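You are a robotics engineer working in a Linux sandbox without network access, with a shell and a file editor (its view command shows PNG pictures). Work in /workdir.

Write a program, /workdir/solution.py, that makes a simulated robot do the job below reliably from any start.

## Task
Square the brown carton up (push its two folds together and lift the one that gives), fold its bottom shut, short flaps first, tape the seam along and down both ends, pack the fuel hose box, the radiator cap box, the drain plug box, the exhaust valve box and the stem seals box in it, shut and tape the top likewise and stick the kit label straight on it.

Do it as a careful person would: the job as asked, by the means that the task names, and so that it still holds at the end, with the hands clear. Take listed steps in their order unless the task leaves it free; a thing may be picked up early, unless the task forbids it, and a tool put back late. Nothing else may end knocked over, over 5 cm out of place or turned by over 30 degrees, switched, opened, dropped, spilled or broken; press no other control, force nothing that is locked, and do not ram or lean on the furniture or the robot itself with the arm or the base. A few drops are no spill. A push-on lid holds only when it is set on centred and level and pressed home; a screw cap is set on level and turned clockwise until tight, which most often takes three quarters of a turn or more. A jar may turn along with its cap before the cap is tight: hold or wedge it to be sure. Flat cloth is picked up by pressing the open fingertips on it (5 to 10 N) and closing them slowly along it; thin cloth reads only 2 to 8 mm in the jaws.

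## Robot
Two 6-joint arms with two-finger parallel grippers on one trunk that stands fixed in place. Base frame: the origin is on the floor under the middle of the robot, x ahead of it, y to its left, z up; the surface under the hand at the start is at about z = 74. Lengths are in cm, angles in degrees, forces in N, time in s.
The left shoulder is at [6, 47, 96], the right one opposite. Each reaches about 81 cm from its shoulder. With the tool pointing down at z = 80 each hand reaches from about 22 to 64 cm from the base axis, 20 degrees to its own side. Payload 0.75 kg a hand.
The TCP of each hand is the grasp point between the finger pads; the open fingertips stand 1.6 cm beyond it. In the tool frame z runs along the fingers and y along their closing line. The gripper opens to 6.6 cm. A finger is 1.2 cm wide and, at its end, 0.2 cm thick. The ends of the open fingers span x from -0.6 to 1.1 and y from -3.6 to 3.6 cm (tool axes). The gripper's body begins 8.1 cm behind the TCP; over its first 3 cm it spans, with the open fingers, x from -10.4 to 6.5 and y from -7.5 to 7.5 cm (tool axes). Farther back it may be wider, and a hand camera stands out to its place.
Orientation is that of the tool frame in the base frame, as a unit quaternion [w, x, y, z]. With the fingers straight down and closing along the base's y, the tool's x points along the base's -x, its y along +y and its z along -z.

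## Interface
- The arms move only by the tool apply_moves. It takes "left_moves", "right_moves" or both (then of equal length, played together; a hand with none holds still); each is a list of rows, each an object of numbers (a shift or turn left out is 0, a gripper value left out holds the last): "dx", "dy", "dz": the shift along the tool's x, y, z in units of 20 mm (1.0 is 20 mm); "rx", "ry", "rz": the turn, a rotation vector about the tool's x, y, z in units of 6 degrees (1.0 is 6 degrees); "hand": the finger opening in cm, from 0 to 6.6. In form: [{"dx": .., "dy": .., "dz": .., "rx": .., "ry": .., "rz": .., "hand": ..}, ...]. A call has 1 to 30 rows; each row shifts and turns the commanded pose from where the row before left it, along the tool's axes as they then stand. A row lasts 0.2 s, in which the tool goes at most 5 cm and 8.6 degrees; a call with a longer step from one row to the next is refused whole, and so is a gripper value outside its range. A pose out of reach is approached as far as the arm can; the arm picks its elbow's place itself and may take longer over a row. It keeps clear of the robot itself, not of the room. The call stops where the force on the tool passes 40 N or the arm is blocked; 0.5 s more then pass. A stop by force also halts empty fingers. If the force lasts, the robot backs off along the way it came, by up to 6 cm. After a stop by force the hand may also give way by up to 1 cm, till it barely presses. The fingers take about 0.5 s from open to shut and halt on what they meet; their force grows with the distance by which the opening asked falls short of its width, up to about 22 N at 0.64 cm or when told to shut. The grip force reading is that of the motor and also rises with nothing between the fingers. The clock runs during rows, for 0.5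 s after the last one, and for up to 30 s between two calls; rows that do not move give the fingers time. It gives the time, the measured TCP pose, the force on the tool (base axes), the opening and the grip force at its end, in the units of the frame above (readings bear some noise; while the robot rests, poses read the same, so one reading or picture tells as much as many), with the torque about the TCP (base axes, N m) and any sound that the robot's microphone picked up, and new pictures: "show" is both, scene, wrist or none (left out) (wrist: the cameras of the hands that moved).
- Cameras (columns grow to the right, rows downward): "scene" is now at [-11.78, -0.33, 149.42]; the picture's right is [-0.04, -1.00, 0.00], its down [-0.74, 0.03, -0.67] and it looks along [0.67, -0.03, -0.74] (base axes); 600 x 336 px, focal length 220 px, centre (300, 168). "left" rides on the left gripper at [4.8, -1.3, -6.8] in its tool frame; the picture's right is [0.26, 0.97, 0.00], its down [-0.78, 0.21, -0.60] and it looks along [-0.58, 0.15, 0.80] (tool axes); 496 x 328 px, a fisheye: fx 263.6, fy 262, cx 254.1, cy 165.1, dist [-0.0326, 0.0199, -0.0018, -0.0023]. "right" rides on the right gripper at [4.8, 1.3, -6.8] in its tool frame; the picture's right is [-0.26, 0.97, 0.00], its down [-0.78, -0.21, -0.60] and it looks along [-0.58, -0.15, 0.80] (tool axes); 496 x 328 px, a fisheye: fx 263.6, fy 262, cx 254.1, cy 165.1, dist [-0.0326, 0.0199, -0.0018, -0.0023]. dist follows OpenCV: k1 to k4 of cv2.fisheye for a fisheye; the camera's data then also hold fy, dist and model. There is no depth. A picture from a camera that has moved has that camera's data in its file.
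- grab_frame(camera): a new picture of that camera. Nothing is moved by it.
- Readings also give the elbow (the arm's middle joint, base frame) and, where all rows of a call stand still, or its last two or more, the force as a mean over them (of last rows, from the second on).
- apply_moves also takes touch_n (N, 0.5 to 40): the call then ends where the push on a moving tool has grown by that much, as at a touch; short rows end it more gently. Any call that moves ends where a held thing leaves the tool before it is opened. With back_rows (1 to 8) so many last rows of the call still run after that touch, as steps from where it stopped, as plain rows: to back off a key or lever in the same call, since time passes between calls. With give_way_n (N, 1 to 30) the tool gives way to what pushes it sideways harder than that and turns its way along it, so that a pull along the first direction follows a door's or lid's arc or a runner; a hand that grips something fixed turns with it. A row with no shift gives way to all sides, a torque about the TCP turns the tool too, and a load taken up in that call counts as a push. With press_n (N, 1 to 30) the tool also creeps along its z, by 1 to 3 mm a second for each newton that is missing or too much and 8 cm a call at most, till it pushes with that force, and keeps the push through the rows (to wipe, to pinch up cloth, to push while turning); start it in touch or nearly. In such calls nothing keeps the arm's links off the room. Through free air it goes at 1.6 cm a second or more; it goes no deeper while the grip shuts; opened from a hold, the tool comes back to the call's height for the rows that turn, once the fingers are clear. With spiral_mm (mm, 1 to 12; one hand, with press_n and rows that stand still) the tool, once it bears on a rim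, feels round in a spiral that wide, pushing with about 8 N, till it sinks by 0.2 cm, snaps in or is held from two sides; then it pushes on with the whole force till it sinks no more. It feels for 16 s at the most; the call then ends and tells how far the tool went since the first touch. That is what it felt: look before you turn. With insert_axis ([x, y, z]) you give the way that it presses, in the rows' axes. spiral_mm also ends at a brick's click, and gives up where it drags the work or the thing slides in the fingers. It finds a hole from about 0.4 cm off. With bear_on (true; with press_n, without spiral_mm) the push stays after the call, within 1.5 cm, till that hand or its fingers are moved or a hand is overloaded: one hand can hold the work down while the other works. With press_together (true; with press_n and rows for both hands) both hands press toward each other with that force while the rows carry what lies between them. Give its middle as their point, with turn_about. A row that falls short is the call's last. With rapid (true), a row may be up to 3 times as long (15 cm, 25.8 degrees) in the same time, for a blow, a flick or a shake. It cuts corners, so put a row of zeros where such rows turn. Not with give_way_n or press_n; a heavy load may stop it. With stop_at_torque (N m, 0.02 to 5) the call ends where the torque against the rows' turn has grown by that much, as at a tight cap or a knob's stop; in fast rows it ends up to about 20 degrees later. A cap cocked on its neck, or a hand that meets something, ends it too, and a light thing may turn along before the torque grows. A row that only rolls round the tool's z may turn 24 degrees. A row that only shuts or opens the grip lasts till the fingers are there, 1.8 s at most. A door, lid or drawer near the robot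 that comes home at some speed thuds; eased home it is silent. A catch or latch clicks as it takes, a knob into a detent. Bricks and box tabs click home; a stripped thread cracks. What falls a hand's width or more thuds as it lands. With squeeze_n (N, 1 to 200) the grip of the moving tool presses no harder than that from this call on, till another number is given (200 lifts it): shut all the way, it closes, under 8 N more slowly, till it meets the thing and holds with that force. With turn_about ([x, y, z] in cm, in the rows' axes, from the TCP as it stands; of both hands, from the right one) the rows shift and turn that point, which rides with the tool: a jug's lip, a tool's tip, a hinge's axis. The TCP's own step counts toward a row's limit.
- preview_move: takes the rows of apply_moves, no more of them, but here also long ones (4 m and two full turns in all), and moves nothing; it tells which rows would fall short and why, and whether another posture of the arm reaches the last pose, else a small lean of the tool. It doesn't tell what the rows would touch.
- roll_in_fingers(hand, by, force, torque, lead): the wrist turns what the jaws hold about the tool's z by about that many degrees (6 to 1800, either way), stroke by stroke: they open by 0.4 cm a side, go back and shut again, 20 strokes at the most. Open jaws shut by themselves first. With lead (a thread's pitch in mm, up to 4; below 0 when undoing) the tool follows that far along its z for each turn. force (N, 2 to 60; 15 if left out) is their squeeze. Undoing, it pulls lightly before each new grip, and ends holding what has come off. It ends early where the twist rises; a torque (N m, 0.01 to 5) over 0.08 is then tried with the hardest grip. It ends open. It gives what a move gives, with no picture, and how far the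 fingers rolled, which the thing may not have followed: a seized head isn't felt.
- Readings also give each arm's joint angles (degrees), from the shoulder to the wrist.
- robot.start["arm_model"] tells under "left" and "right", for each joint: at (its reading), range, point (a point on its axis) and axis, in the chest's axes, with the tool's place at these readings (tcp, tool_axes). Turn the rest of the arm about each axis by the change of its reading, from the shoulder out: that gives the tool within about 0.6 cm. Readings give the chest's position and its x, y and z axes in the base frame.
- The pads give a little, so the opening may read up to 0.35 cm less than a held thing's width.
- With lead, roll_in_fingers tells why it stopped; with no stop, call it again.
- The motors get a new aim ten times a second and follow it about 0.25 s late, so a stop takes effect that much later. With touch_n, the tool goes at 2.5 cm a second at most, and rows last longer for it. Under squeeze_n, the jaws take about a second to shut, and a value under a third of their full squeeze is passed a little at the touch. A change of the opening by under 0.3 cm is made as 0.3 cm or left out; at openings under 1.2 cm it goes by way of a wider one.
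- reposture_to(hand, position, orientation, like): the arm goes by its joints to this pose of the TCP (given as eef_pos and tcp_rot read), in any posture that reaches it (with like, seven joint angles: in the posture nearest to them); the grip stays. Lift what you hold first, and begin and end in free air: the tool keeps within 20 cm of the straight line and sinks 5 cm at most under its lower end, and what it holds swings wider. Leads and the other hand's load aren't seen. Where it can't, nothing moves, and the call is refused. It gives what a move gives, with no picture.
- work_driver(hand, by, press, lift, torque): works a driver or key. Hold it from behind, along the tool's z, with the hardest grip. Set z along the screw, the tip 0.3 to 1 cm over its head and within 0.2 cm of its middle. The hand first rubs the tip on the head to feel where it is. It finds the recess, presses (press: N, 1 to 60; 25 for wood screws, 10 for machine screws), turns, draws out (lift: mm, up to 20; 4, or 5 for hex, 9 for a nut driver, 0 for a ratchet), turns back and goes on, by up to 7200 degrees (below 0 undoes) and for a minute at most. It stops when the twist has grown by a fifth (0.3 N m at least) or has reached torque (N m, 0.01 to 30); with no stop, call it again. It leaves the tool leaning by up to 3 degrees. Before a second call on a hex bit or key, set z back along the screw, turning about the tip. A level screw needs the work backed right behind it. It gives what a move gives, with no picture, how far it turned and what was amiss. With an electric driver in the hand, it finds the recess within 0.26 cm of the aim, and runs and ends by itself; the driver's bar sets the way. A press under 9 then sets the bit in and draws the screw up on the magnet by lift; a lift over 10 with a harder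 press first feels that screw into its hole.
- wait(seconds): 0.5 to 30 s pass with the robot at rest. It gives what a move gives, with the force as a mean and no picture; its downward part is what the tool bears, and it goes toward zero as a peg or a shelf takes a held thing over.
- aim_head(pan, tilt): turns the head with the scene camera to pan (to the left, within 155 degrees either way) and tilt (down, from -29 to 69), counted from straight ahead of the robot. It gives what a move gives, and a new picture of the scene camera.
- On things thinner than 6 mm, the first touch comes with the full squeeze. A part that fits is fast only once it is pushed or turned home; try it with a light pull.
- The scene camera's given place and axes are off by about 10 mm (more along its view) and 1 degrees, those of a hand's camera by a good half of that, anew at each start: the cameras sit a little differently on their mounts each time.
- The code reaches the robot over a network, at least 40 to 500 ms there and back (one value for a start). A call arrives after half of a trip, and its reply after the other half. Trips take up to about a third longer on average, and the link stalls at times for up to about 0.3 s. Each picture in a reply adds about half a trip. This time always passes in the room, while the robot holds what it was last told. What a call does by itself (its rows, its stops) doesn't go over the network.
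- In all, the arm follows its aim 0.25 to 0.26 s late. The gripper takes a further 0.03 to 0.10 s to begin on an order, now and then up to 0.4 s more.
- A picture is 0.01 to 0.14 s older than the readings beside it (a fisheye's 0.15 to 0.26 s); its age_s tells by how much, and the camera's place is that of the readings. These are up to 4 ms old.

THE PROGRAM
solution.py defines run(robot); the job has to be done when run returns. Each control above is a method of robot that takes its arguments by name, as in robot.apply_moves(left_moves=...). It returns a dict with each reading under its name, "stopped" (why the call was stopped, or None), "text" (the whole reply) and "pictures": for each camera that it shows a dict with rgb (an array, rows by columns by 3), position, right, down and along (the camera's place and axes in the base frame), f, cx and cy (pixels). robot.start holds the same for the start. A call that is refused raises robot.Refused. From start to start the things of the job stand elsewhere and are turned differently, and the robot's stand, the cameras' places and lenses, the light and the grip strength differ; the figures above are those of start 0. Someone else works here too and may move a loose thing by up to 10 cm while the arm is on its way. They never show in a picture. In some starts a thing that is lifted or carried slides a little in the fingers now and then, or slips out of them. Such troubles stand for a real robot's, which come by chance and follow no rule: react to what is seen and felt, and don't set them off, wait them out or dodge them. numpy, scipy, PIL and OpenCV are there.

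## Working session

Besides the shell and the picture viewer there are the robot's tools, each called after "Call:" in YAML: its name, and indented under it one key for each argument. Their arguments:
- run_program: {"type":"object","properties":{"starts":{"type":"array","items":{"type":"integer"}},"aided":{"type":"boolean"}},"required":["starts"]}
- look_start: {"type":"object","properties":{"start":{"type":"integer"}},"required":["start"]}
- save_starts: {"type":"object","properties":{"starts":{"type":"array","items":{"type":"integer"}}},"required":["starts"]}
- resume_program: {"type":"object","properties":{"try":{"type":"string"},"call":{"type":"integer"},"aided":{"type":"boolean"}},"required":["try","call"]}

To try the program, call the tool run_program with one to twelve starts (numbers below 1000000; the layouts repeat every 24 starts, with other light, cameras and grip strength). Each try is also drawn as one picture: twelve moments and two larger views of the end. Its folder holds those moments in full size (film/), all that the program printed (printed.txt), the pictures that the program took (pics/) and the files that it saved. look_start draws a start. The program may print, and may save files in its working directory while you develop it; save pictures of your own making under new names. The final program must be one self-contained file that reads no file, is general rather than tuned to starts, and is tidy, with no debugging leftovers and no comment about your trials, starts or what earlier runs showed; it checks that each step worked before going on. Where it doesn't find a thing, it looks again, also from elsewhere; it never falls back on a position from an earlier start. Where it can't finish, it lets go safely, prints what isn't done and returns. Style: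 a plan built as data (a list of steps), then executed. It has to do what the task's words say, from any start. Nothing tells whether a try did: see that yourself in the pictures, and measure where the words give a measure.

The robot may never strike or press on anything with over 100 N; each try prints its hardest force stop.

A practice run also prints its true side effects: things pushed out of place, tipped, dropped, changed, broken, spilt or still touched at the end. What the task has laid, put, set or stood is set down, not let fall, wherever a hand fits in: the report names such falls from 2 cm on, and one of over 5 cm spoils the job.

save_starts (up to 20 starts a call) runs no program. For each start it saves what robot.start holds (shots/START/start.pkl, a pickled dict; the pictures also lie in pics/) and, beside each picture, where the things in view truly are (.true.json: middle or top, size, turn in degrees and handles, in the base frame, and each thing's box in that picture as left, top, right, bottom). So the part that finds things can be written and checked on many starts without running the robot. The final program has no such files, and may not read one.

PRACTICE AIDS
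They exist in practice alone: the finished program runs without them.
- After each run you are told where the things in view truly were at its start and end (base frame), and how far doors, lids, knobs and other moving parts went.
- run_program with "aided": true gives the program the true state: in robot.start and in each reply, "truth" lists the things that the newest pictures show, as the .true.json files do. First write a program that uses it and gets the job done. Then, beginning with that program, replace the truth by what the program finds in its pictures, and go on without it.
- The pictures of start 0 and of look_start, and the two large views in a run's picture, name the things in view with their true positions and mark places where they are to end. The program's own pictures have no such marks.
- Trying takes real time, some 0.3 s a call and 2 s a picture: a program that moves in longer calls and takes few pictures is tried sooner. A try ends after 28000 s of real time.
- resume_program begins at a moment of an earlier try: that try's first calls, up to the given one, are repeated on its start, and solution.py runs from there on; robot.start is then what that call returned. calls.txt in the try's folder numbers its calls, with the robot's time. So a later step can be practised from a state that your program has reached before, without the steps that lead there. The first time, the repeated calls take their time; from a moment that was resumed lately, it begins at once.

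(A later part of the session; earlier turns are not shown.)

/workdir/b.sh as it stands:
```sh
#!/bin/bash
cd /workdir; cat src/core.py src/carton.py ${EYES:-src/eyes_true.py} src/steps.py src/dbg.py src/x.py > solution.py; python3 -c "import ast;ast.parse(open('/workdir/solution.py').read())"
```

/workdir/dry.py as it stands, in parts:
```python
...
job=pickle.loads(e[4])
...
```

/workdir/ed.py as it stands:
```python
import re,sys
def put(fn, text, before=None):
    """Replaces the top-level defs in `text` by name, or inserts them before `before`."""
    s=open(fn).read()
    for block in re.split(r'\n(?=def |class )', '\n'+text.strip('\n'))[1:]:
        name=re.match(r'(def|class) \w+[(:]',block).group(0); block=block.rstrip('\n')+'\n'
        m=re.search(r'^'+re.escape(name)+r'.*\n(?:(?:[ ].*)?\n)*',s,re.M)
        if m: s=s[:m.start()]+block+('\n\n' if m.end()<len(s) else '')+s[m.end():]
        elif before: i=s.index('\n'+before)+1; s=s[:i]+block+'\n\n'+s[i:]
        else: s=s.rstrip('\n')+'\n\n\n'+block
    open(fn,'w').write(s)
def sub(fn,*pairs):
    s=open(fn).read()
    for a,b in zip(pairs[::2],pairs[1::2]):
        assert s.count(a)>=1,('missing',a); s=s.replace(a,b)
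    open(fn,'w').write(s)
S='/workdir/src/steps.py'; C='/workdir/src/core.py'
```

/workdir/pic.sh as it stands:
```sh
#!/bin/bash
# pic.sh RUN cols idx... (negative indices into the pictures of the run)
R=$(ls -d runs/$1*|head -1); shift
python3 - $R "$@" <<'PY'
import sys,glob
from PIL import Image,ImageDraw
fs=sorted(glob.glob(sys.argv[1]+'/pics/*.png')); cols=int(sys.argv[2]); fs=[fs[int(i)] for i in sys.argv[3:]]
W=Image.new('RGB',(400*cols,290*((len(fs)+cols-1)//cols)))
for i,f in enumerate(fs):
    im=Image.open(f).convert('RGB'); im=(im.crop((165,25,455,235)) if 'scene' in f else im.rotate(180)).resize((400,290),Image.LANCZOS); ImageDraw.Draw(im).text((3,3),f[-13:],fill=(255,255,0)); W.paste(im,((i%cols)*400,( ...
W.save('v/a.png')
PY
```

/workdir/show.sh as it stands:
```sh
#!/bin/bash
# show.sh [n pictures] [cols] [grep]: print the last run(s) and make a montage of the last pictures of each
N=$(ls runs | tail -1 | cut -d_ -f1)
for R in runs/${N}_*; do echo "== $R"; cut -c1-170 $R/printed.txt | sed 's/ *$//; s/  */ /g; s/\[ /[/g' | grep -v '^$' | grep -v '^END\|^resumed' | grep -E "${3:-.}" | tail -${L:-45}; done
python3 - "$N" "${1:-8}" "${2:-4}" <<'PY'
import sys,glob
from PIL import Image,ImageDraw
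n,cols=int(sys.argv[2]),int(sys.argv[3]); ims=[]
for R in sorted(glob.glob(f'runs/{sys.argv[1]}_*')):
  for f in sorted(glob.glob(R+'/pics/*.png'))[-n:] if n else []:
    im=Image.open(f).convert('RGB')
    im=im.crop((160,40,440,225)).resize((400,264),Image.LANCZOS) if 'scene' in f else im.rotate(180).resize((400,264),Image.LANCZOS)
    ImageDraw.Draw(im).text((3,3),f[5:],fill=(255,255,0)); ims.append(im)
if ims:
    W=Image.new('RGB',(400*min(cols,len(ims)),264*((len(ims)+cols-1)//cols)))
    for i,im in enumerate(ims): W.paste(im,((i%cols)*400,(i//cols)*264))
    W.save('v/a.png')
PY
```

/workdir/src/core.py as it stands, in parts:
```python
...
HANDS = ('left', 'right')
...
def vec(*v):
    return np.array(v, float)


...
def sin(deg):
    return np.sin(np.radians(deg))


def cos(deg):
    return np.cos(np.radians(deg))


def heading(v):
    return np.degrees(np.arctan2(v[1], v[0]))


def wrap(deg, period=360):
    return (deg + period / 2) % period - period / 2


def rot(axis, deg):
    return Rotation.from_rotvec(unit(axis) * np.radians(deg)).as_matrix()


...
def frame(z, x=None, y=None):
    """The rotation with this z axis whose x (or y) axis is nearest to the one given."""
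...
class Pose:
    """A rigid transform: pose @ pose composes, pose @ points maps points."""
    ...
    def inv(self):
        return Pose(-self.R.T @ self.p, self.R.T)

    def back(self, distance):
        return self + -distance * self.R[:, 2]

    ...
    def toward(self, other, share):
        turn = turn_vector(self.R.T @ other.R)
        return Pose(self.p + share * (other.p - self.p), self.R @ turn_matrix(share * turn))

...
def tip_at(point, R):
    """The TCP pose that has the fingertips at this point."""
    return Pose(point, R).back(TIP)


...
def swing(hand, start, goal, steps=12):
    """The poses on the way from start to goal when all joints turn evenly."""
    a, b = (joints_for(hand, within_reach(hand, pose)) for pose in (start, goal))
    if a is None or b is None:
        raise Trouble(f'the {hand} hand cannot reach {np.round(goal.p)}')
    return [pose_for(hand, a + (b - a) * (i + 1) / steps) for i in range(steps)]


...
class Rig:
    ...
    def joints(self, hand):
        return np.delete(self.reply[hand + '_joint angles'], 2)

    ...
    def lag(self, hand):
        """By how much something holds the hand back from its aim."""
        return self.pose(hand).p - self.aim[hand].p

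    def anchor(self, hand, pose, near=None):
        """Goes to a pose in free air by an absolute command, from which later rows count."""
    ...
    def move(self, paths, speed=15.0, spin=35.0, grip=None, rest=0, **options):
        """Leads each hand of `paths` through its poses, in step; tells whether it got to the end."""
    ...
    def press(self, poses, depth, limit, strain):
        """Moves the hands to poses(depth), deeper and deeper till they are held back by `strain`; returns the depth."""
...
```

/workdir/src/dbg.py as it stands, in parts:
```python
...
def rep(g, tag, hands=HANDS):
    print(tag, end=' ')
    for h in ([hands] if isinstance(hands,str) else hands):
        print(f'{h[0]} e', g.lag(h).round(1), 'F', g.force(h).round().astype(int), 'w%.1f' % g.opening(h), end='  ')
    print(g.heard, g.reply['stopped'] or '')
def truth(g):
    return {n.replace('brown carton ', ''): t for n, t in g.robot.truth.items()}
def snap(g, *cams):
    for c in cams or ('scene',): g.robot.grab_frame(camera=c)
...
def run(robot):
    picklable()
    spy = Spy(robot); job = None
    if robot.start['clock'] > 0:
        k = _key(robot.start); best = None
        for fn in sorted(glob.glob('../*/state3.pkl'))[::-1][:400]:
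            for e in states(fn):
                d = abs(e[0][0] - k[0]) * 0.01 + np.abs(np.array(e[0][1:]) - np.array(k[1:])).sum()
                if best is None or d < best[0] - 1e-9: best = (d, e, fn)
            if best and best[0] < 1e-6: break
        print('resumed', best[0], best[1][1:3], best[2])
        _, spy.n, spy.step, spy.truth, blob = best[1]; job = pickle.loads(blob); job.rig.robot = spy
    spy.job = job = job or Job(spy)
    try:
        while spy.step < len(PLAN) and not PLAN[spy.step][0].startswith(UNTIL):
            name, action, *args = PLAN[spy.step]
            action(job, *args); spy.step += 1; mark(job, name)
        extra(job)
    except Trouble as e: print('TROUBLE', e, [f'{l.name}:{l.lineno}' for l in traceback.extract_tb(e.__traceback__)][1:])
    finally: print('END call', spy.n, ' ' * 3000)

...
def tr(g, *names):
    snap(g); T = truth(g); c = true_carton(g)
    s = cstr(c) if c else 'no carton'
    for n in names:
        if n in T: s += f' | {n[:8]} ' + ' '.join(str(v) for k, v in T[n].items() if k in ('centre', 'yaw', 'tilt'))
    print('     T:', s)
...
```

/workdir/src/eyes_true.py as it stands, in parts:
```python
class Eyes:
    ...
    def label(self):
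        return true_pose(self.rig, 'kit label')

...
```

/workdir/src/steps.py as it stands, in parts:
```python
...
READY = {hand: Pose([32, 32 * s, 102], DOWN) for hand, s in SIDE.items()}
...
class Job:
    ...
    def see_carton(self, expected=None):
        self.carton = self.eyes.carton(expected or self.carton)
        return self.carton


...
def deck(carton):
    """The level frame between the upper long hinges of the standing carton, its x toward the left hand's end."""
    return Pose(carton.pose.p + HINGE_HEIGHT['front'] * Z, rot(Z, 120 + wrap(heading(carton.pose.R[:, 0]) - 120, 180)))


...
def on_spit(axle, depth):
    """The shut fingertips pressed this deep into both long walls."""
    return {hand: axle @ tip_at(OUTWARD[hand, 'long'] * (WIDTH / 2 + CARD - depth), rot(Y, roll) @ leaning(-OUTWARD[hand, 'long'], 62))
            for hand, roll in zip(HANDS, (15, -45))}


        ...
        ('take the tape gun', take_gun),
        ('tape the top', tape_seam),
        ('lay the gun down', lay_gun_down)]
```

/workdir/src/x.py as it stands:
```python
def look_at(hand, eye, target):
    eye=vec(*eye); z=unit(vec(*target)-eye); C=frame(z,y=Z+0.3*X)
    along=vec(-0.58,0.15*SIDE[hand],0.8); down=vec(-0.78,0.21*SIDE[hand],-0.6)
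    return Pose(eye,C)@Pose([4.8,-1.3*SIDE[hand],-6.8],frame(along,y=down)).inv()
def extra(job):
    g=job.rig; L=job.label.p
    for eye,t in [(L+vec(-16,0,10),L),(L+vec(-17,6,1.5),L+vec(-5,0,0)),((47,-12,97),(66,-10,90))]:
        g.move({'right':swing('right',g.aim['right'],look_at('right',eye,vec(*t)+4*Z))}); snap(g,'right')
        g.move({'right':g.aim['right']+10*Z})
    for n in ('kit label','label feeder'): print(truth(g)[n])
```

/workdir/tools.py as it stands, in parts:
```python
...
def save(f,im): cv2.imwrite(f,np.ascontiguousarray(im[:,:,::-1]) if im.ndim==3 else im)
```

```bash
cd /workdir; ./show.sh 0; python3 - <<'E'
from PIL import Image
import glob
fs=sorted(glob.glob('runs/076*/pics/*.png'))
W=Image.new('RGB',(496*3,328))
for i,f in enumerate(fs[-3:]): W.paste(Image.open(f).convert('RGB').rotate(180),(496*i,0))
W.save('v/a.png')
E
```

```text
== runs/076_start6
{'name': 'kit label', 'centre': [58.5, -50.5, 81.5], 'size': [7.6, 11.4, 0.0], 'yaw': -90.0, 'tilt': 0, 'foot_top_z': [81.4, 81.6]}
{'name': 'label feeder', 'centre': [61.1, -50.5, 77.7], 'size': [12.0, 11.8, 7.5], 'yaw': -90.0, 'tilt': 0, 'foot_top_z': [74.0, 81.5]}
```

View /workdir/v/a.png

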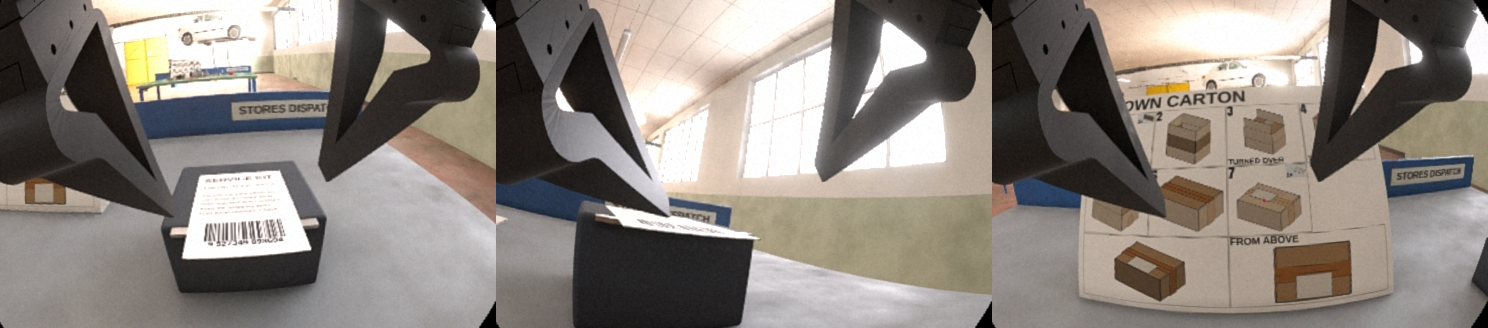

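```bash
cd /workdir; python3 - <<'E'
from PIL import Image
import glob
fs=sorted(glob.glob('runs/076*/pics/*.png'))
Image.open(fs[-1]).convert('RGB').rotate(180).crop((100,160,400,315)).resize((1200,620),Image.LANCZOS).save('v/a.png')
E
```

```text
(no output)
```

View /workdir/v/a.png

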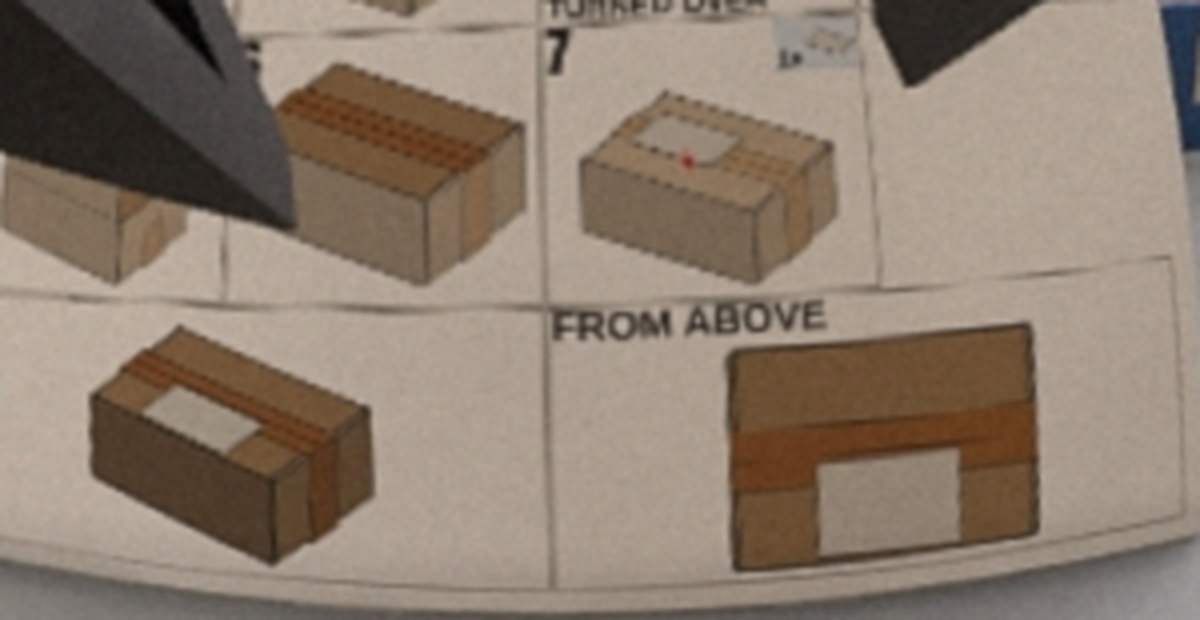

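```bash
cd /workdir; python3 - <<'E'
from ed import *
put(S,'''
def label_grip(pitch, opening=0.0):
    """The hand on the label's free end; the label's axes: origin in its middle, y away from that end."""
    R = frame([0, cos(pitch), -sin(pitch)], x=-X)
    return tip_at([0, -4.1, 0], R)


def take_label(job):
    rig = job.rig
    grip = job.label @ label_grip(38)
    ahead = job.label.R[:, 1]
    rig.grip({'right': 3})
    rig.anchor('right', grip + (8 * Z - 3 * ahead), np.zeros(6)); print(rig.joints('right'))
    rig.move({'right': grip + -3 * ahead}, speed=6); snap(rig, 'right'); rep(rig, 'pre', 'right')
    rig.move({'right': grip}, speed=3); snap(rig, 'right'); rep(rig, 'at', 'right')
    rig.grip({'right': 0}, squeeze_n=200); snap(rig, 'right'); rep(rig, 'shut', 'right'); print(truth(rig)['kit label'])
    for up in (2, 5, 12):
        rig.move({'right': grip + (up * Z + 0.2 * up * ahead)}, speed=4); snap(rig, 'right'); rep(rig, 'up', 'right'); print(truth(rig)['kit label'])
    snap(rig); print(rig.joints('right'))
''', before='PLAN = ')
sub(S,"""        ('tape the top', tape_seam),
        ('lay the gun down', lay_gun_down)]""","""        ('tape the top', tape_seam),
        ('lay the gun down', lay_gun_down),
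        ('take the label', take_label)]""")
E
echo "UNTIL='zzz'" > src/x.py; ./b.sh; ./dry.py 075 318
```

```text
take the label 7 right take_label:841 [-7.0, 20.0, 135.0, 168.0, 28.0, -84.0]
dry ok
```

Call:
resume_program:
  try: "075_start6"
  call: 318
  aided: true

```text
start 6: the program ran to its end; ended at 665 s after 12 calls; force stops 0; side effects: kit label is still touched; picture: runs/077_start6/film.png
truly, at the start (base frame, cm): brown carton middle [43.5, -1.5, 74.2], turned -90.0 degrees; fuel hose box middle [44.0, 20.5, 76.0], turned -93.0 degrees; brown carton inside top [39.0, -1.5, 82.8], turned -90.0 degrees; radiator cap box middle [34.8, 38.8, 76.0], turned -96.0 degrees; drain plug box middle [62.0, 18.9, 75.3], turned -63.0 degrees; exhaust valve box middle [52.5, 25.9, 75.4], turned 75.0 degrees; stem seals box middle [42.1, 39.4, 75.1], turned 74.0 degrees; kit label middle [58.5, -50.5, 81.5], turned -90.0 degrees; brown carton back bottom flap middle [34.1, -18.5, 75.2], turned to 0.0 degrees (shut 90.0, open 0.0); brown carton front bottom flap middle [34.1, -1.5, 74.2], turned to 0.0 degrees (shut 90.0, open 0.0); brown carton back wall middle [43.5, -18.5, 75.2], turned to 178.0 degrees (shut 90.0, open 0.0); brown carton left bottom flap middle [34.5, 2.0, 74.9], turned to 0.0 degrees (shut 90.0, open 0.0); brown carton left wall middle [43.5, 2.0, 74.9], turned to 2.0 degrees (shut 90.0, open 0.0); brown carton back top flap middle [52.9, -18.5, 75.2], turned to 0.0 degrees (shut 90.0, open 0.0); brown carton front top flap middle [52.9, -1.5, 74.2], turned to 0.0 degrees (shut 90.0, open 0.0); brown carton left top flap middle [52.5, 2.0, 74.9], turned to 0.0 degrees (shut 90.0, open 0.0)
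truly, at the end (base frame, cm): brown carton middle [35.0, -15.0, 79.2], turned 154.0 degrees; kit label middle [59.2, -50.7, 84.4], turned -94.0 degrees; label feeder middle [61.1, -50.5, 77.7], turned -90.0 degrees; red tape gun middle [37.8, -48.1, 76.9], turned 88.0 degrees; brown carton right top flap middle [31.6, -3.7, 83.9], turned to 90.0 degrees (shut 90.0, open 0.0); brown carton back wall middle [42.3, 0.7, 79.2], turned to 91.2 degrees (shut 90.0, open 0.0); brown carton back top flap middle [40.4, -3.2, 84.3], turned to 90.3 degrees (shut 90.0, open 0.0); brown carton left wall middle [49.6, -12.5, 79.2], turned to 88.8 degrees (shut 90.0, open 0.0); brown carton right wall middle [27.7, -1.8, 79.2], turned to 88.8 degrees (shut 90.0, open 0.0); brown carton front top flap middle [36.9, -11.2, 84.3], turned to 90.2 degrees (shut 90.0, open 0.0)
truly, parts that move: brown carton back bottom flap turns from 90 (shut) to 0 (open) degrees: 0 at the start, 0 to 0 on the way, 0 at the end; brown carton front bottom flap turns from 90 (shut) to 0 (open) degrees: 0 at the start, 0 to 0 on the way, 0 at the end; brown carton back wall turns from 90 (shut) to 0 (open) degrees: 178 at the start, 91.2 to 178 on the way, 91.2 at the end; brown carton left bottom flap turns from 90 (shut) to 0 (open) degrees: 0 at the start, 0 to 0 on the way, 0 at the end; brown carton left wall turns from 90 (shut) to 0 (open) degrees: 2 at the start, 2 to 88.8 on the way, 88.8 at the end; brown carton back top flap turns from 90 (shut) to 0 (open) degrees: 0 at the start, 0 to 90.3 on the way, 90.3 at the end; brown carton front top flap turns from 90 (shut) to 0 (open) degrees: 0 at the start, 0 to 90.2 on the way, 90.2 at the end; brown carton left top flap turns from 90 (shut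) to 0 (open) degrees: 0 at the start, 0 to 0 on the way, 0 at the end
```

```bash
cd /workdir; ./show.sh 8 4
```

```text
== runs/077_start6
[-6.9 4.6 132.6 -28.8 -11.2 114. ]
pre r e [-0. 0. 0.] F [0 0 3] w3.0
at r e [-0.1 -0. 0.1] F [-4 1 1] w3.0
shut r e [0.6 0.1 1.5] F [-15 2 22] w0.0
{'name': 'kit label', 'centre': [59.1, -50.6, 82.6], 'size': [7.6, 11.4, 0.0], 'yaw': -93.0, 'tilt': 0, 'foot_top_z': [81.5, 83.8]}
up r e [-0. 0.1 -0.1] F [0 -1 -5] w0.0
{'name': 'kit label', 'centre': [58.9, -50.7, 82.9], 'size': [7.6, 11.4, 0.0], 'yaw': -94.0, 'tilt': 3, 'foot_top_z': [81.5, 84.3]}
up r e [-0. 0. -0.2] F [-1 -1 -4] w0.0
{'name': 'kit label', 'centre': [59.2, -50.7, 84.4], 'size': [7.6, 11.4, 0.0], 'yaw': -94.0, 'tilt': 29, 'foot_top_z': [81.5, 87.2]}
TROUBLE the right hand cannot reach [56. -50. 94.] [-5.9 8. 119.2 -102.5 -4.8 188.9] ['take_label:845', '_traced:980', '_traced2:986', 'move:262', '_command:2
```

View /workdir/v/a.png

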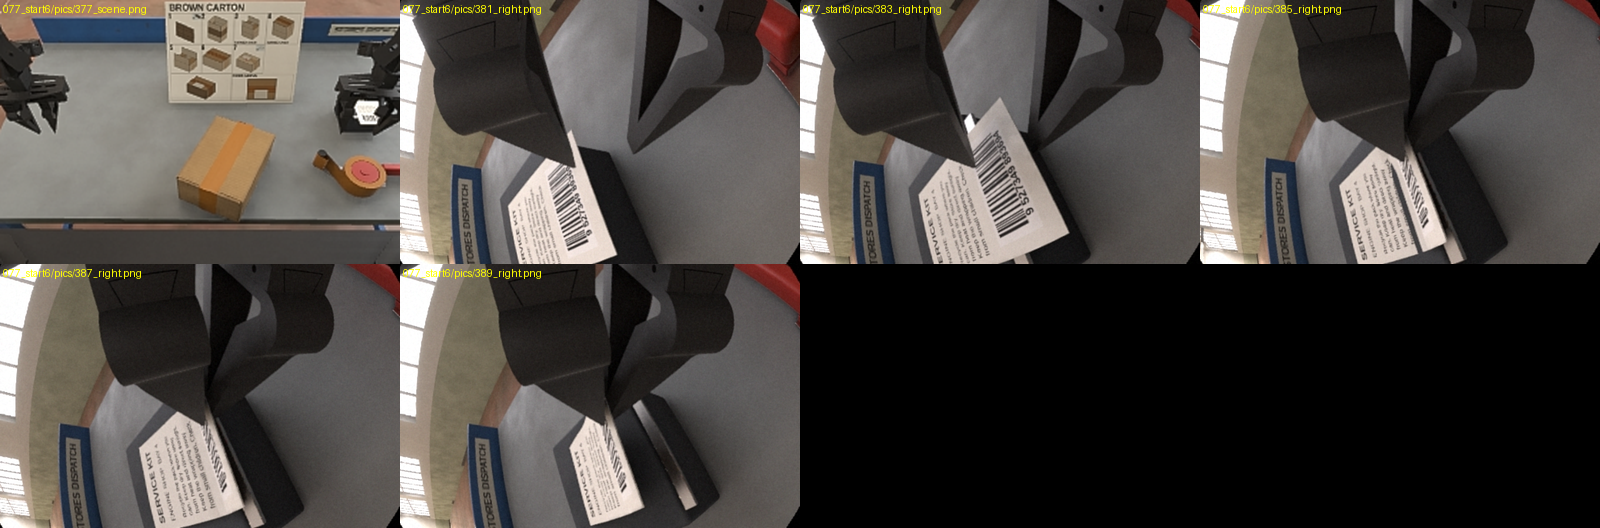

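```bash
cd /workdir; python3 - <<'E'
from ed import *
put(S,'''
def label_grip(pitch):
    """The hand on the label's free end; the label's axes: origin in its middle, y away from that end."""
    return tip_at([0, -4.1, 0], frame([0, cos(pitch), -sin(pitch)], x=-X))


def take_label(job):
    rig = job.rig
    rig.grip({'right': 3})
    off = vec(0, -0.5, 1)
    rig.anchor('right', job.label @ (label_grip(22) + vec(0, -3, 8)), np.zeros(6))
    rig.move({'right': [job.label @ (label_grip(38) + off + back * Y) for back in (-3, 0)]}, speed=4)
    rig.grip({'right': 0}, squeeze_n=200); snap(rig, 'right'); rep(rig, 'shut', 'right')
    rig.move({'right': job.label @ (label_grip(15) + vec(0, 2, 14))}, speed=5); snap(rig, 'right', 'scene'); lab(job)


def lab(job):
    t = truth(job.rig)['kit label']; top = deck(job.carton)
    print('   label', top.inv() @ t['centre'], 'yaw %.0f' % wrap(t['yaw'] - 90 - heading(top.R[:, 0]), 180), t['tilt'], vec(*t['foot_top_z']) - top.p[2], job.rig.lag('right'))


def stick_label(job):
    rig = job.rig
    top = deck(job.see_carton())
    spot = top @ Pose([0, 4.4, 0], rot(Z, 90))
    rig.anchor('right', spot @ (label_grip(30) + 14 * Z)); snap(rig, 'right', 'scene'); lab(job)
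    for z in (8, 6, 4, 2, 1):
        rig.move({'right': spot @ (label_grip(30) + z * Z)}, speed=4); print(rig.heard); snap(rig, 'right'); lab(job)
    rig.grip({'right': 1.5}); snap(rig, 'right'); lab(job)
    rig.move({'right': spot @ (label_grip(30) + vec(0, -4, 1.5))}, speed=3); print(rig.heard); snap(rig, 'right'); lab(job)
    rig.move({'right': spot @ (label_grip(30) + vec(0, -6, 8))}); snap(rig, 'right', 'scene'); lab(job)
''', before='PLAN = ')
sub(S,"('take the label', take_label)]","('take the label', take_label),\n        ('stick the label on', stick_label)]")
E
./b.sh; ./dry.py 075 318
```

```text
take the label 6 right take_label:839 [-8.0, 12.0, 140.0, 169.0, 39.0, -84.0]
dry ok
```

Call:
resume_program:
  try: "075_start6"
  call: 318
  aided: true

```text
start 6: the program crashed; ended at 666 s after 10 calls; force stops 0; side effects: kit label is still touched; picture: runs/078_start6/film.png
truly, at the start (base frame, cm): brown carton middle [43.5, -1.5, 74.2], turned -90.0 degrees; fuel hose box middle [44.0, 20.5, 76.0], turned -93.0 degrees; brown carton inside top [39.0, -1.5, 82.8], turned -90.0 degrees; radiator cap box middle [34.8, 38.8, 76.0], turned -96.0 degrees; drain plug box middle [62.0, 18.9, 75.3], turned -63.0 degrees; exhaust valve box middle [52.5, 25.9, 75.4], turned 75.0 degrees; stem seals box middle [42.1, 39.4, 75.1], turned 74.0 degrees; kit label middle [58.5, -50.5, 81.5], turned -90.0 degrees; brown carton back bottom flap middle [34.1, -18.5, 75.2], turned to 0.0 degrees (shut 90.0, open 0.0); brown carton front bottom flap middle [34.1, -1.5, 74.2], turned to 0.0 degrees (shut 90.0, open 0.0); brown carton back wall middle [43.5, -18.5, 75.2], turned to 178.0 degrees (shut 90.0, open 0.0); brown carton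 left bottom flap middle [34.5, 2.0, 74.9], turned to 0.0 degrees (shut 90.0, open 0.0); brown carton left wall middle [43.5, 2.0, 74.9], turned to 2.0 degrees (shut 90.0, open 0.0); brown carton back top flap middle [52.9, -18.5, 75.2], turned to 0.0 degrees (shut 90.0, open 0.0); brown carton front top flap middle [52.9, -1.5, 74.2], turned to 0.0 degrees (shut 90.0, open 0.0); brown carton left top flap middle [52.5, 2.0, 74.9], turned to 0.0 degrees (shut 90.0, open 0.0)
truly, at the end (base frame, cm): brown carton middle [35.0, -15.0, 79.2], turned 154.0 degrees; kit label middle [60.4, -50.8, 92.3], turned -92.0 degrees; label feeder middle [61.1, -50.5, 77.7], turned -90.0 degrees; red tape gun middle [37.8, -48.1, 76.9], turned 88.0 degrees; brown carton right top flap middle [31.6, -3.7, 83.9], turned to 90.0 degrees (shut 90.0, open 0.0); brown carton back wall middle [42.3, 0.7, 79.2], turned to 91.2 degrees (shut 90.0, open 0.0); brown carton back top flap middle [40.4, -3.2, 84.3], turned to 90.3 degrees (shut 90.0, open 0.0); brown carton right wall middle [27.7, -1.8, 79.2], turned to 88.8 degrees (shut 90.0, open 0.0); brown carton left wall middle [49.6, -12.5, 79.2], turned to 88.8 degrees (shut 90.0, open 0.0)
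truly, parts that move: brown carton back bottom flap turns from 90 (shut) to 0 (open) degrees: 0 at the start, 0 to 0 on the way, 0 at the end; brown carton front bottom flap turns from 90 (shut) to 0 (open) degrees: 0 at the start, 0 to 0 on the way, 0 at the end; brown carton back wall turns from 90 (shut) to 0 (open) degrees: 178 at the start, 91.2 to 178 on the way, 91.2 at the end; brown carton left bottom flap turns from 90 (shut) to 0 (open) degrees: 0 at the start, 0 to 0 on the way, 0 at the end; brown carton left wall turns from 90 (shut) to 0 (open) degrees: 2 at the start, 2 to 88.8 on the way, 88.8 at the end; brown carton back top flap turns from 90 (shut) to 0 (open) degrees: 0 at the start, 0 to 90.3 on the way, 90.3 at the end; brown carton front top flap turns from 90 (shut) to 0 (open) degrees: 0 at the start, 0 to 90.2 on the way, 90.2 at the end; brown carton left top flap turns from 90 (shut) to 0 (open) degrees: 0 at the start, 0 to 0 on the way, 0 at the end
                                                                                                                                                                                                                                                                                                                                                                                                                                                                                                                                                                                                                                                                                                                                                                                                                                                                                                                                                                                                                                                                                                                                                                                                                                                                       
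Traceback (most recent call last):
  File "solution.py", line 944, in run
    action(job, *args); spy.step += 1; mark(job, name)
    ~~~~~~^^^^^^^^^^^^
  File "solution.py", line 853, in stick_label
    rig.anchor('right', spot @ (label_grip(30) + 14 * Z)); snap(rig, 'right', 'scene'); lab(job)
    ~~~~~~~~~~^^^^^^^^^^^^^^^^^^^^^^^^^^^^^^^^^^^^^^^^^^^
  File "solution.py", line 242, in anchor
    self.reply = self.robot.reposture_to(hand=hand, position=sent.p.tolist(), orientation=[w, x, y, z],
                 ~~~~~~~~~~~~~~~~~~~~~~~^^^^^^^^^^^^^^^^^^^^^^^^^^^^^^^^^^^^^^^^^^^^^^^^^^^^^^^^^^^^^^^
  File "solution.py", line 908, in call
    r = f(**kw); s.n += 1
Refused: it found no way there; nothing moved
```

```bash
cd /workdir; ./show.sh 12 4
```

```text
== runs/078_start6
shut r e [0.4 -0. 1. ] F [-8 -1 14] w0.1
 label [-42.6 27.7 8. ] yaw 28 32 [5.1 10.9] [-0.2 0.1 -0.4]
@326 t666 take the label
 T: p [38.6 -7.2 79.2] yaw -26 tilt 0 sq 89 B[] T[r90 b90]
Traceback (most recent call last):
 File "solution.py", line 944, in run
 action(job, *args); spy.step += 1; mark(job, name)
 ~~~~~~^^^^^^^^^^^^
 File "solution.py", line 853, in stick_label
 rig.anchor('right', spot @ (label_grip(30) + 14 * Z)); snap(rig, 'right', 'scene'); lab(job)
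 ~~~~~~~~~~^^^^^^^^^^^^^^^^^^^^^^^^^^^^^^^^^^^^^^^^^^^
 File "solution.py", line 242, in anchor
 self.reply = self.robot.reposture_to(hand=hand, position=sent.p.tolist(), orientation=[w, x, y, z],
 ~~~~~~~~~~~~~~~~~~~~~~~^^^^^^^^^^^^^^^^^^^^^^^^^^^^^^^^^^^^^^^^^^^^^^^^^^^^^^^^^^^^^^^
 File "solution.py", line 908, in call
 r = f(**kw); s.n += 1
Refused: it found no way there; nothing moved
```

View /workdir/v/a.png

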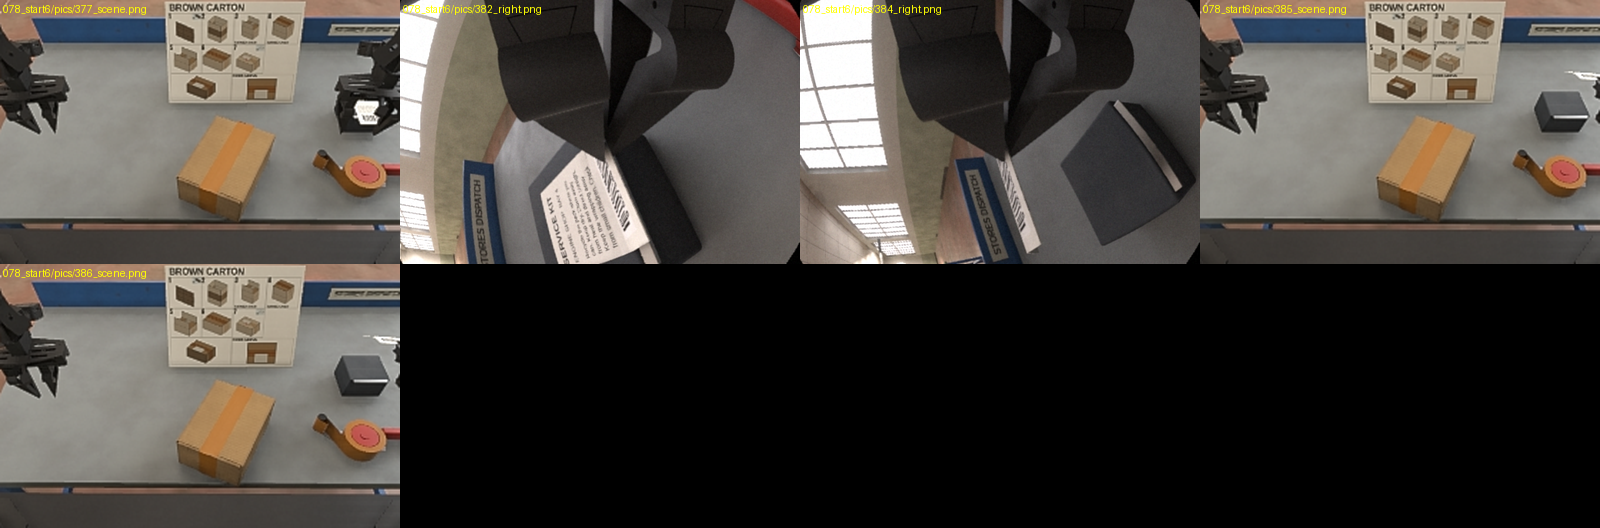

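```bash
cd /workdir; python3 - <<'E'
from ed import *
sub(S,"rig.anchor('right', spot @ (label_grip(30) + 14 * Z));","rig.move({'right': [rig.aim['right'].toward(spot @ (label_grip(25) + 12 * Z), share) for share in np.linspace(0, 1, 7)]});")
sub('src/dbg.py',"    finally: print('END call', spy.n, ' ' * 3000)","    except Exception: print('CRASH', traceback.format_exc()[-900:])\n    finally: print('END call', spy.n, ' ' * 3000)")
E
./b.sh
```

```text
(no output)
```

Call:
resume_program:
  try: "078_start6"
  call: 326
  aided: true

```text
start 6: the program ran to its end; ended at 683 s after 21 calls; force stops 0; side effects: none; picture: runs/079_start6/film.png
truly, at the start (base frame, cm): brown carton middle [43.5, -1.5, 74.2], turned -90.0 degrees; fuel hose box middle [44.0, 20.5, 76.0], turned -93.0 degrees; brown carton inside top [39.0, -1.5, 82.8], turned -90.0 degrees; radiator cap box middle [34.8, 38.8, 76.0], turned -96.0 degrees; drain plug box middle [62.0, 18.9, 75.3], turned -63.0 degrees; exhaust valve box middle [52.5, 25.9, 75.4], turned 75.0 degrees; stem seals box middle [42.1, 39.4, 75.1], turned 74.0 degrees; kit label middle [58.5, -50.5, 81.5], turned -90.0 degrees; brown carton back bottom flap middle [34.1, -18.5, 75.2], turned to 0.0 degrees (shut 90.0, open 0.0); brown carton front bottom flap middle [34.1, -1.5, 74.2], turned to 0.0 degrees (shut 90.0, open 0.0); brown carton back wall middle [43.5, -18.5, 75.2], turned to 178.0 degrees (shut 90.0, open 0.0); brown carton left bottom flap middle [34.5, 2.0, 74.9], turned to 0.0 degrees (shut 90.0, open 0.0); brown carton left wall middle [43.5, 2.0, 74.9], turned to 2.0 degrees (shut 90.0, open 0.0); brown carton back top flap middle [52.9, -18.5, 75.2], turned to 0.0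 degrees (shut 90.0, open 0.0); brown carton front top flap middle [52.9, -1.5, 74.2], turned to 0.0 degrees (shut 90.0, open 0.0); brown carton left top flap middle [52.5, 2.0, 74.9], turned to 0.0 degrees (shut 90.0, open 0.0)
truly, at the end (base frame, cm): brown carton middle [32.1, -13.7, 79.2], turned 151.0 degrees; kit label middle [35.3, -8.8, 84.6], turned -119.0 degrees; brown carton right top flap middle [29.3, -2.2, 83.9], turned to 90.0 degrees (shut 90.0, open 0.0); brown carton front top flap middle [34.2, -10.0, 84.3], turned to 90.2 degrees (shut 90.0, open 0.0); brown carton back top flap middle [38.2, -2.2, 84.3], turned to 90.2 degrees (shut 90.0, open 0.0); brown carton right wall middle [25.5, -0.1, 79.2], turned to 88.8 degrees (shut 90.0, open 0.0); brown carton back wall middle [40.3, 1.6, 79.2], turned to 91.2 degrees (shut 90.0, open 0.0); brown carton left wall middle [46.8, -12.0, 79.2], turned to 88.8 degrees (shut 90.0, open 0.0); red tape gun middle [37.8, -48.1, 76.9], turned 88.0 degrees
truly, parts that move: brown carton back bottom flap turns from 90 (shut) to 0 (open) degrees: 0 at the start, 0 to 0 on the way, 0 at the end; brown carton front bottom flap turns from 90 (shut) to 0 (open) degrees: 0 at the start, 0 to 0 on the way, 0 at the end; brown carton back wall turns from 90 (shut) to 0 (open) degrees: 178 at the start, 91.2 to 178 on the way, 91.2 at the end; brown carton left bottom flap turns from 90 (shut) to 0 (open) degrees: 0 at the start, 0 to 0 on the way, 0 at the end; brown carton left wall turns from 90 (shut) to 0 (open) degrees: 2 at the start, 2 to 88.8 on the way, 88.8 at the end; brown carton back top flap turns from 90 (shut) to 0 (open) degrees: 0 at the start, 0 to 90.3 on the way, 90.2 at the end; brown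 carton front top flap turns from 90 (shut) to 0 (open) degrees: 0 at the start, 0 to 90.2 on the way, 90.2 at the end; brown carton left top flap turns from 90 (shut) to 0 (open) degrees: 0 at the start, 0 to 0 on the way, 0 at the end
```

```bash
cd /workdir; ./show.sh 0; ./pic.sh 079 4 2 4 6 7 8 9 10 11
```

```text
== runs/079_start6
 T: p [38.6 -7.2 79.2] yaw -26 tilt 0 sq 89 B[] T[r90 b90]
 label [0. 2.5 8.1] yaw 1 42 [4.5 11.8] [0.1 -0. 0.1]
 label [0.4 2.6 4.1] yaw 0 44 [0.2 8. ] [-0. 0. 0.2]
 label [-0.4 2.7 3.1] yaw 0 31 [0.2 6. ] [-0.1 0. 0.2]
 label [-0.8 2.8 2.1] yaw 0 19 [0.2 4. ] [-0. 0.1 0.1]
 label [-0.9 2.8 1.3] yaw 0 2 [0.2 2.5] [0. 0.1 0.6]
 label [-0.8 2.7 1.1] yaw 0 0 [0.1 2.1] [0.1 0.2 1.4]
 label [-0.7 2.7 0.6] yaw 0 0 [0.1 1. ] [0. 0.2 0.8]
 label [2.3 2.9 0.5] yaw -3 0 [0.1 0.8] [0.4 0.1 0.4]
 label [2.3 2.9 0.3] yaw -3 0 [0.1 0.4] [0.1 0.2 -0.2]
@347 t683 stick the label on
```

View /workdir/v/a.png

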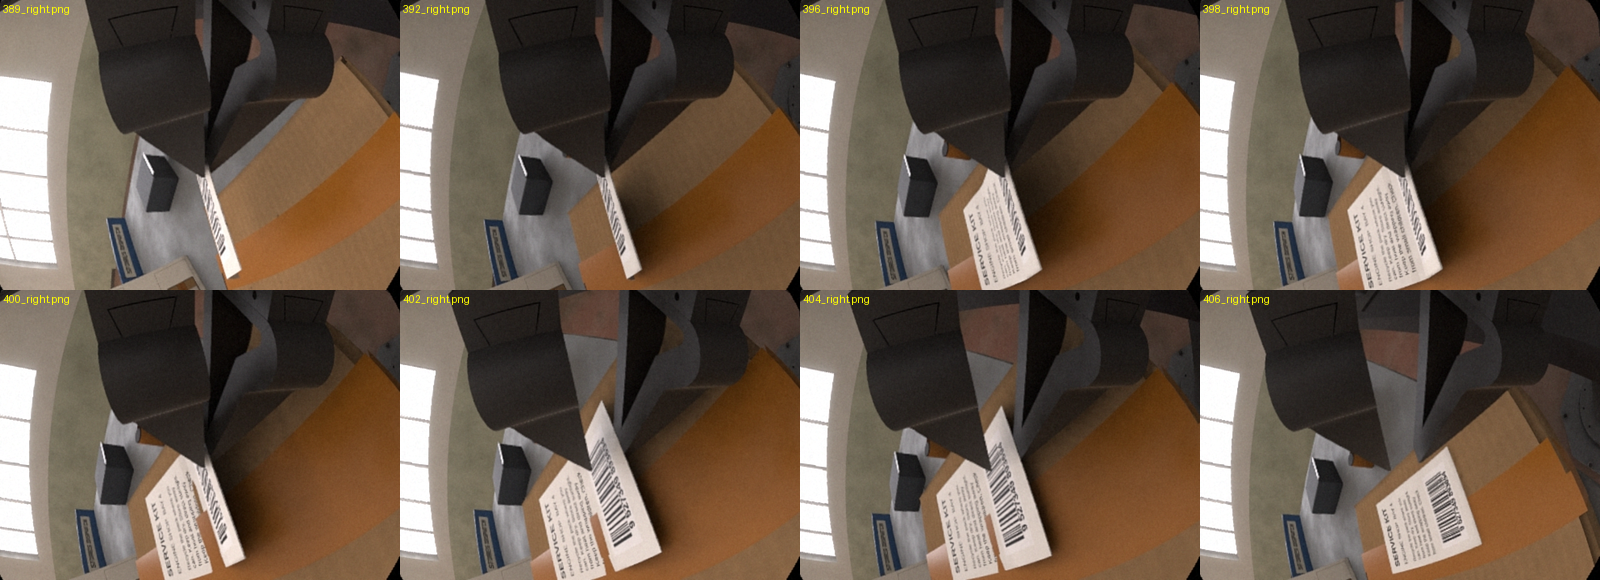

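```bash
cd /workdir; python3 - <<'E'
from ed import *
put(S,'''
def lay_label(job):
    rig = job.rig
    spot = deck(job.see_carton()) @ Pose([0, 4.4 + 1.5, 0], rot(Z, 90))
    lifted = rig.aim['right']
    way = [lifted.toward(spot @ (label_grip(25) + 11 * Z), share) for share in np.linspace(0, 1, 7)]
    rig.move({'right': way})
    rig.move({'right': spot @ (label_grip(25) + 3.5 * Z)}, speed=4); snap(rig, 'right', 'scene'); lab(job)
    rig.grip({'right': 1.5}); snap(rig, 'right'); lab(job)
    rig.move({'right': spot @ (label_grip(25) + vec(0, -4, 3.5))}, speed=3); print(rig.heard); snap(rig, 'right'); lab(job)
    rig.move({'right': way[::-1]})
    rig.anchor('right', READY['right'])


def press_label(job):
    rig = job.rig
    spot = deck(job.see_carton()) @ Pose([0, 4.4, 0])
    for x in (0, -3.8, 3.8):
        at = spot @ tip_at([x, 0, 0], frame(-Z, x=X))
        rig.move({'right': at + 3 * Z}, grip={'right': 3.5})
        rig.press(lambda depth: {'right': at + -depth * Z}, 0.5, 3, 1.2); print(rig.heard)
        rig.move({'right': at + 3 * Z}); snap(rig, 'right'); lab(job)
    rig.move({'right': READY['right']}); tr(rig)
''', before='PLAN = ')
import re
s=open(S).read(); s=re.sub(r'def stick_label.*?\n\n\n','',s,flags=re.S); open(S,'w').write(s)
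sub(S,"('stick the label on', stick_label)]","('lay the label on', lay_label),\n        ('press the label down', press_label)]")
E
cat > src/x.py <<'E'
def extra(job):
    rig=job.rig; here=deck(job.see_carton())@Pose([-8,0,-5.5])
    apart = on_spit(here, -3)
    rig.move({hand: swing(hand, rig.aim[hand], apart[hand].back(3) + 8 * Z) + [apart[hand]] for hand in HANDS}, grip=dict.fromkeys(HANDS, 0))
    depth = rig.press(lambda depth: on_spit(here, depth), 0, 3, 1.3)
    rig.move(on_spit(here + vec(-5,3,26), depth), speed=5); tr(rig,'kit label'); print(truth(rig)['kit label']); rep(rig,'w')
E
./b.sh
```

```text
(no output)
```

Call:
resume_program:
  try: "078_start6"
  call: 326
  aided: true

```text
start 6: the program ran to its end; ended at 718 s after 35 calls; force stops 0; side effects: none; picture: runs/080_start6/film.png
truly, at the start (base frame, cm): brown carton middle [43.5, -1.5, 74.2], turned -90.0 degrees; fuel hose box middle [44.0, 20.5, 76.0], turned -93.0 degrees; brown carton inside top [39.0, -1.5, 82.8], turned -90.0 degrees; radiator cap box middle [34.8, 38.8, 76.0], turned -96.0 degrees; drain plug box middle [62.0, 18.9, 75.3], turned -63.0 degrees; exhaust valve box middle [52.5, 25.9, 75.4], turned 75.0 degrees; stem seals box middle [42.1, 39.4, 75.1], turned 74.0 degrees; kit label middle [58.5, -50.5, 81.5], turned -90.0 degrees; brown carton back bottom flap middle [34.1, -18.5, 75.2], turned to 0.0 degrees (shut 90.0, open 0.0); brown carton front bottom flap middle [34.1, -1.5, 74.2], turned to 0.0 degrees (shut 90.0, open 0.0); brown carton back wall middle [43.5, -18.5, 75.2], turned to 178.0 degrees (shut 90.0, open 0.0); brown carton left bottom flap middle [34.5, 2.0, 74.9], turned to 0.0 degrees (shut 90.0, open 0.0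); brown carton left wall middle [43.5, 2.0, 74.9], turned to 2.0 degrees (shut 90.0, open 0.0); brown carton back top flap middle [52.9, -18.5, 75.2], turned to 0.0 degrees (shut 90.0, open 0.0); brown carton front top flap middle [52.9, -1.5, 74.2], turned to 0.0 degrees (shut 90.0, open 0.0); brown carton left top flap middle [52.5, 2.0, 74.9], turned to 0.0 degrees (shut 90.0, open 0.0)
truly, at the end (base frame, cm): brown carton middle [37.8, -17.2, 86.3], turned 65.0 degrees; brown carton inside top [45.6, -11.3, 86.5], turned 65.0 degrees; kit label middle [34.9, -11.1, 86.8], turned -116.0 degrees; brown carton left wall middle [41.4, -9.6, 98.5], turned to 88.7 degrees (shut 90.0, open 0.0); brown carton left top flap middle [37.4, -7.7, 94.2], turned to 92.2 degrees (shut 90.0, open 0.0); brown carton left bottom flap middle [45.7, -11.6, 94.2], turned to 89.9 degrees (shut 90.0, open 0.0); brown carton back wall middle [45.3, -1.5, 86.4], turned to 91.3 degrees (shut 90.0, open 0.0); brown carton back top flap middle [38.9, -3.3, 86.3], turned to 90.2 degrees (shut 90.0, open 0.0); brown carton front top flap middle [35.1, -11.1, 86.4], turned to 90.2 degrees (shut 90.0, open 0.0); brown carton front bottom flap middle [44.3, -15.5, 86.4], turned to 90.0 degrees (shut 90.0, open 0.0); brown carton right top flap middle [37.4, -7.1, 78.5], turned to 89.9 degrees (shut 90.0, open 0.0); brown carton right wall middle [41.7, -9.1, 74.2], turned to 88.7 degrees (shut 90.0, open 0.0); red tape gun middle [37.5, -47.7, 76.9], turned 101.0 degrees; leaflet middle [78.9, -10.0, 87.3], turned -90.0 degrees
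truly, parts that move: brown carton back bottom flap turns from 90 (shut) to 0 (open) degrees: 0 at the start, 0 to 0 on the way, 0 at the end; brown carton front bottom flap turns from 90 (shut) to 0 (open) degrees: 0 at the start, 0 to 90 on the way, 90 at the end; brown carton back wall turns from 90 (shut) to 0 (open) degrees: 178 at the start, 91.2 to 178 on the way, 91.3 at the end; brown carton left bottom flap turns from 90 (shut) to 0 (open) degrees: 0 at the start, 0 to 89.9 on the way, 89.9 at the end; brown carton left wall turns from 90 (shut) to 0 (open) degrees: 2 at the start, 2 to 88.8 on the way, 88.7 at the end; brown carton back top flap turns from 90 (shut) to 0 (open) degrees: 0 at the start, 0 to 90.3 on the way, 90.2 at the end; brown carton front top flap turns from 90 (shut) to 0 (open) degrees: 0 at the start, 0 to 90.2 on the way, 90.2 at the end; brown carton left top flap turns from 90 (shut) to 0 (open) degrees: 0 at the start, 0 to 92.2 on the way, 92.2 at the end
```

```bash
cd /workdir; ./show.sh 0; ./pic.sh 080 4 2 5 -3 -1
```

```text
== runs/080_start6
 T: p [38.6 -7.2 79.2] yaw -26 tilt 0 sq 89 B[] T[r90 b90]
 label [-0.9 4.5 1.7] yaw 0 14 [0.2 3.2] [-0. -0. 0.1]
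 label [-0.6 4.5 1.3] yaw 0 5 [0.2 2.5] [-0. -0. -0.]
 label [-0.4 4.5 0.2] yaw -1 0 [0.2 0.2] [0.1 0. 0.1]
@337 t685 lay the label on
 T: p [38.5 -7.1 79.2] yaw -26 tilt 0 sq 89 B[] T[f90 r90 b90]
 press 0.5 0.5
 press 1.4 1.3
 label [-0.6 4.4 0.2] yaw -1 0 [0.1 0.2] [0. 0.1 -0.1]
 press 0.5 0.5
 press 1.3 1.3
 label [-0.6 4.4 0.2] yaw -1 0 [0.1 0.2] [0.1 0.1 -0.1]
 press 0.5 0.5
 press 1.4 1.3
 label [-0.6 4.4 0.2] yaw -1 0 [0.1 0.2] [-0.1 0.1 -0.1]
 T: p [38.5 -7.1 79.2] yaw -26 tilt 0 sq 89 B[] T[f90 r90 b90]
@355 t702 press the label down
 T: p [38.5 -7.1 79.2] yaw -26 tilt 0 sq 89 B[] T[f90 r90 b90]
 lean ('left', 7) extra:1031
 lean ('left', 8) press:287
 press 0.0 0.1
 lean ('left', 8) press:287
 press 1.3 1.4
 T: p [41.6 -9.4 86.3] yaw -114 tilt 90 sq 89 B[] T[f90 r90 b90 l92] | kit labe [34.9, -11.1, 86.8] -116.0 90
{'name': 'kit label', 'centre': [34.9, -11.1, 86.8], 'size': [7.6, 11.4, 0.0], 'yaw': -116.0, 'tilt': 90, 'foot_top_z': [81.0, 92.6]}
w l e [0.1 0.1 0. ] F [0 -1 -4] w0.0 r e [0. 0. -0.1] F [1 0 -2] w0.0
```

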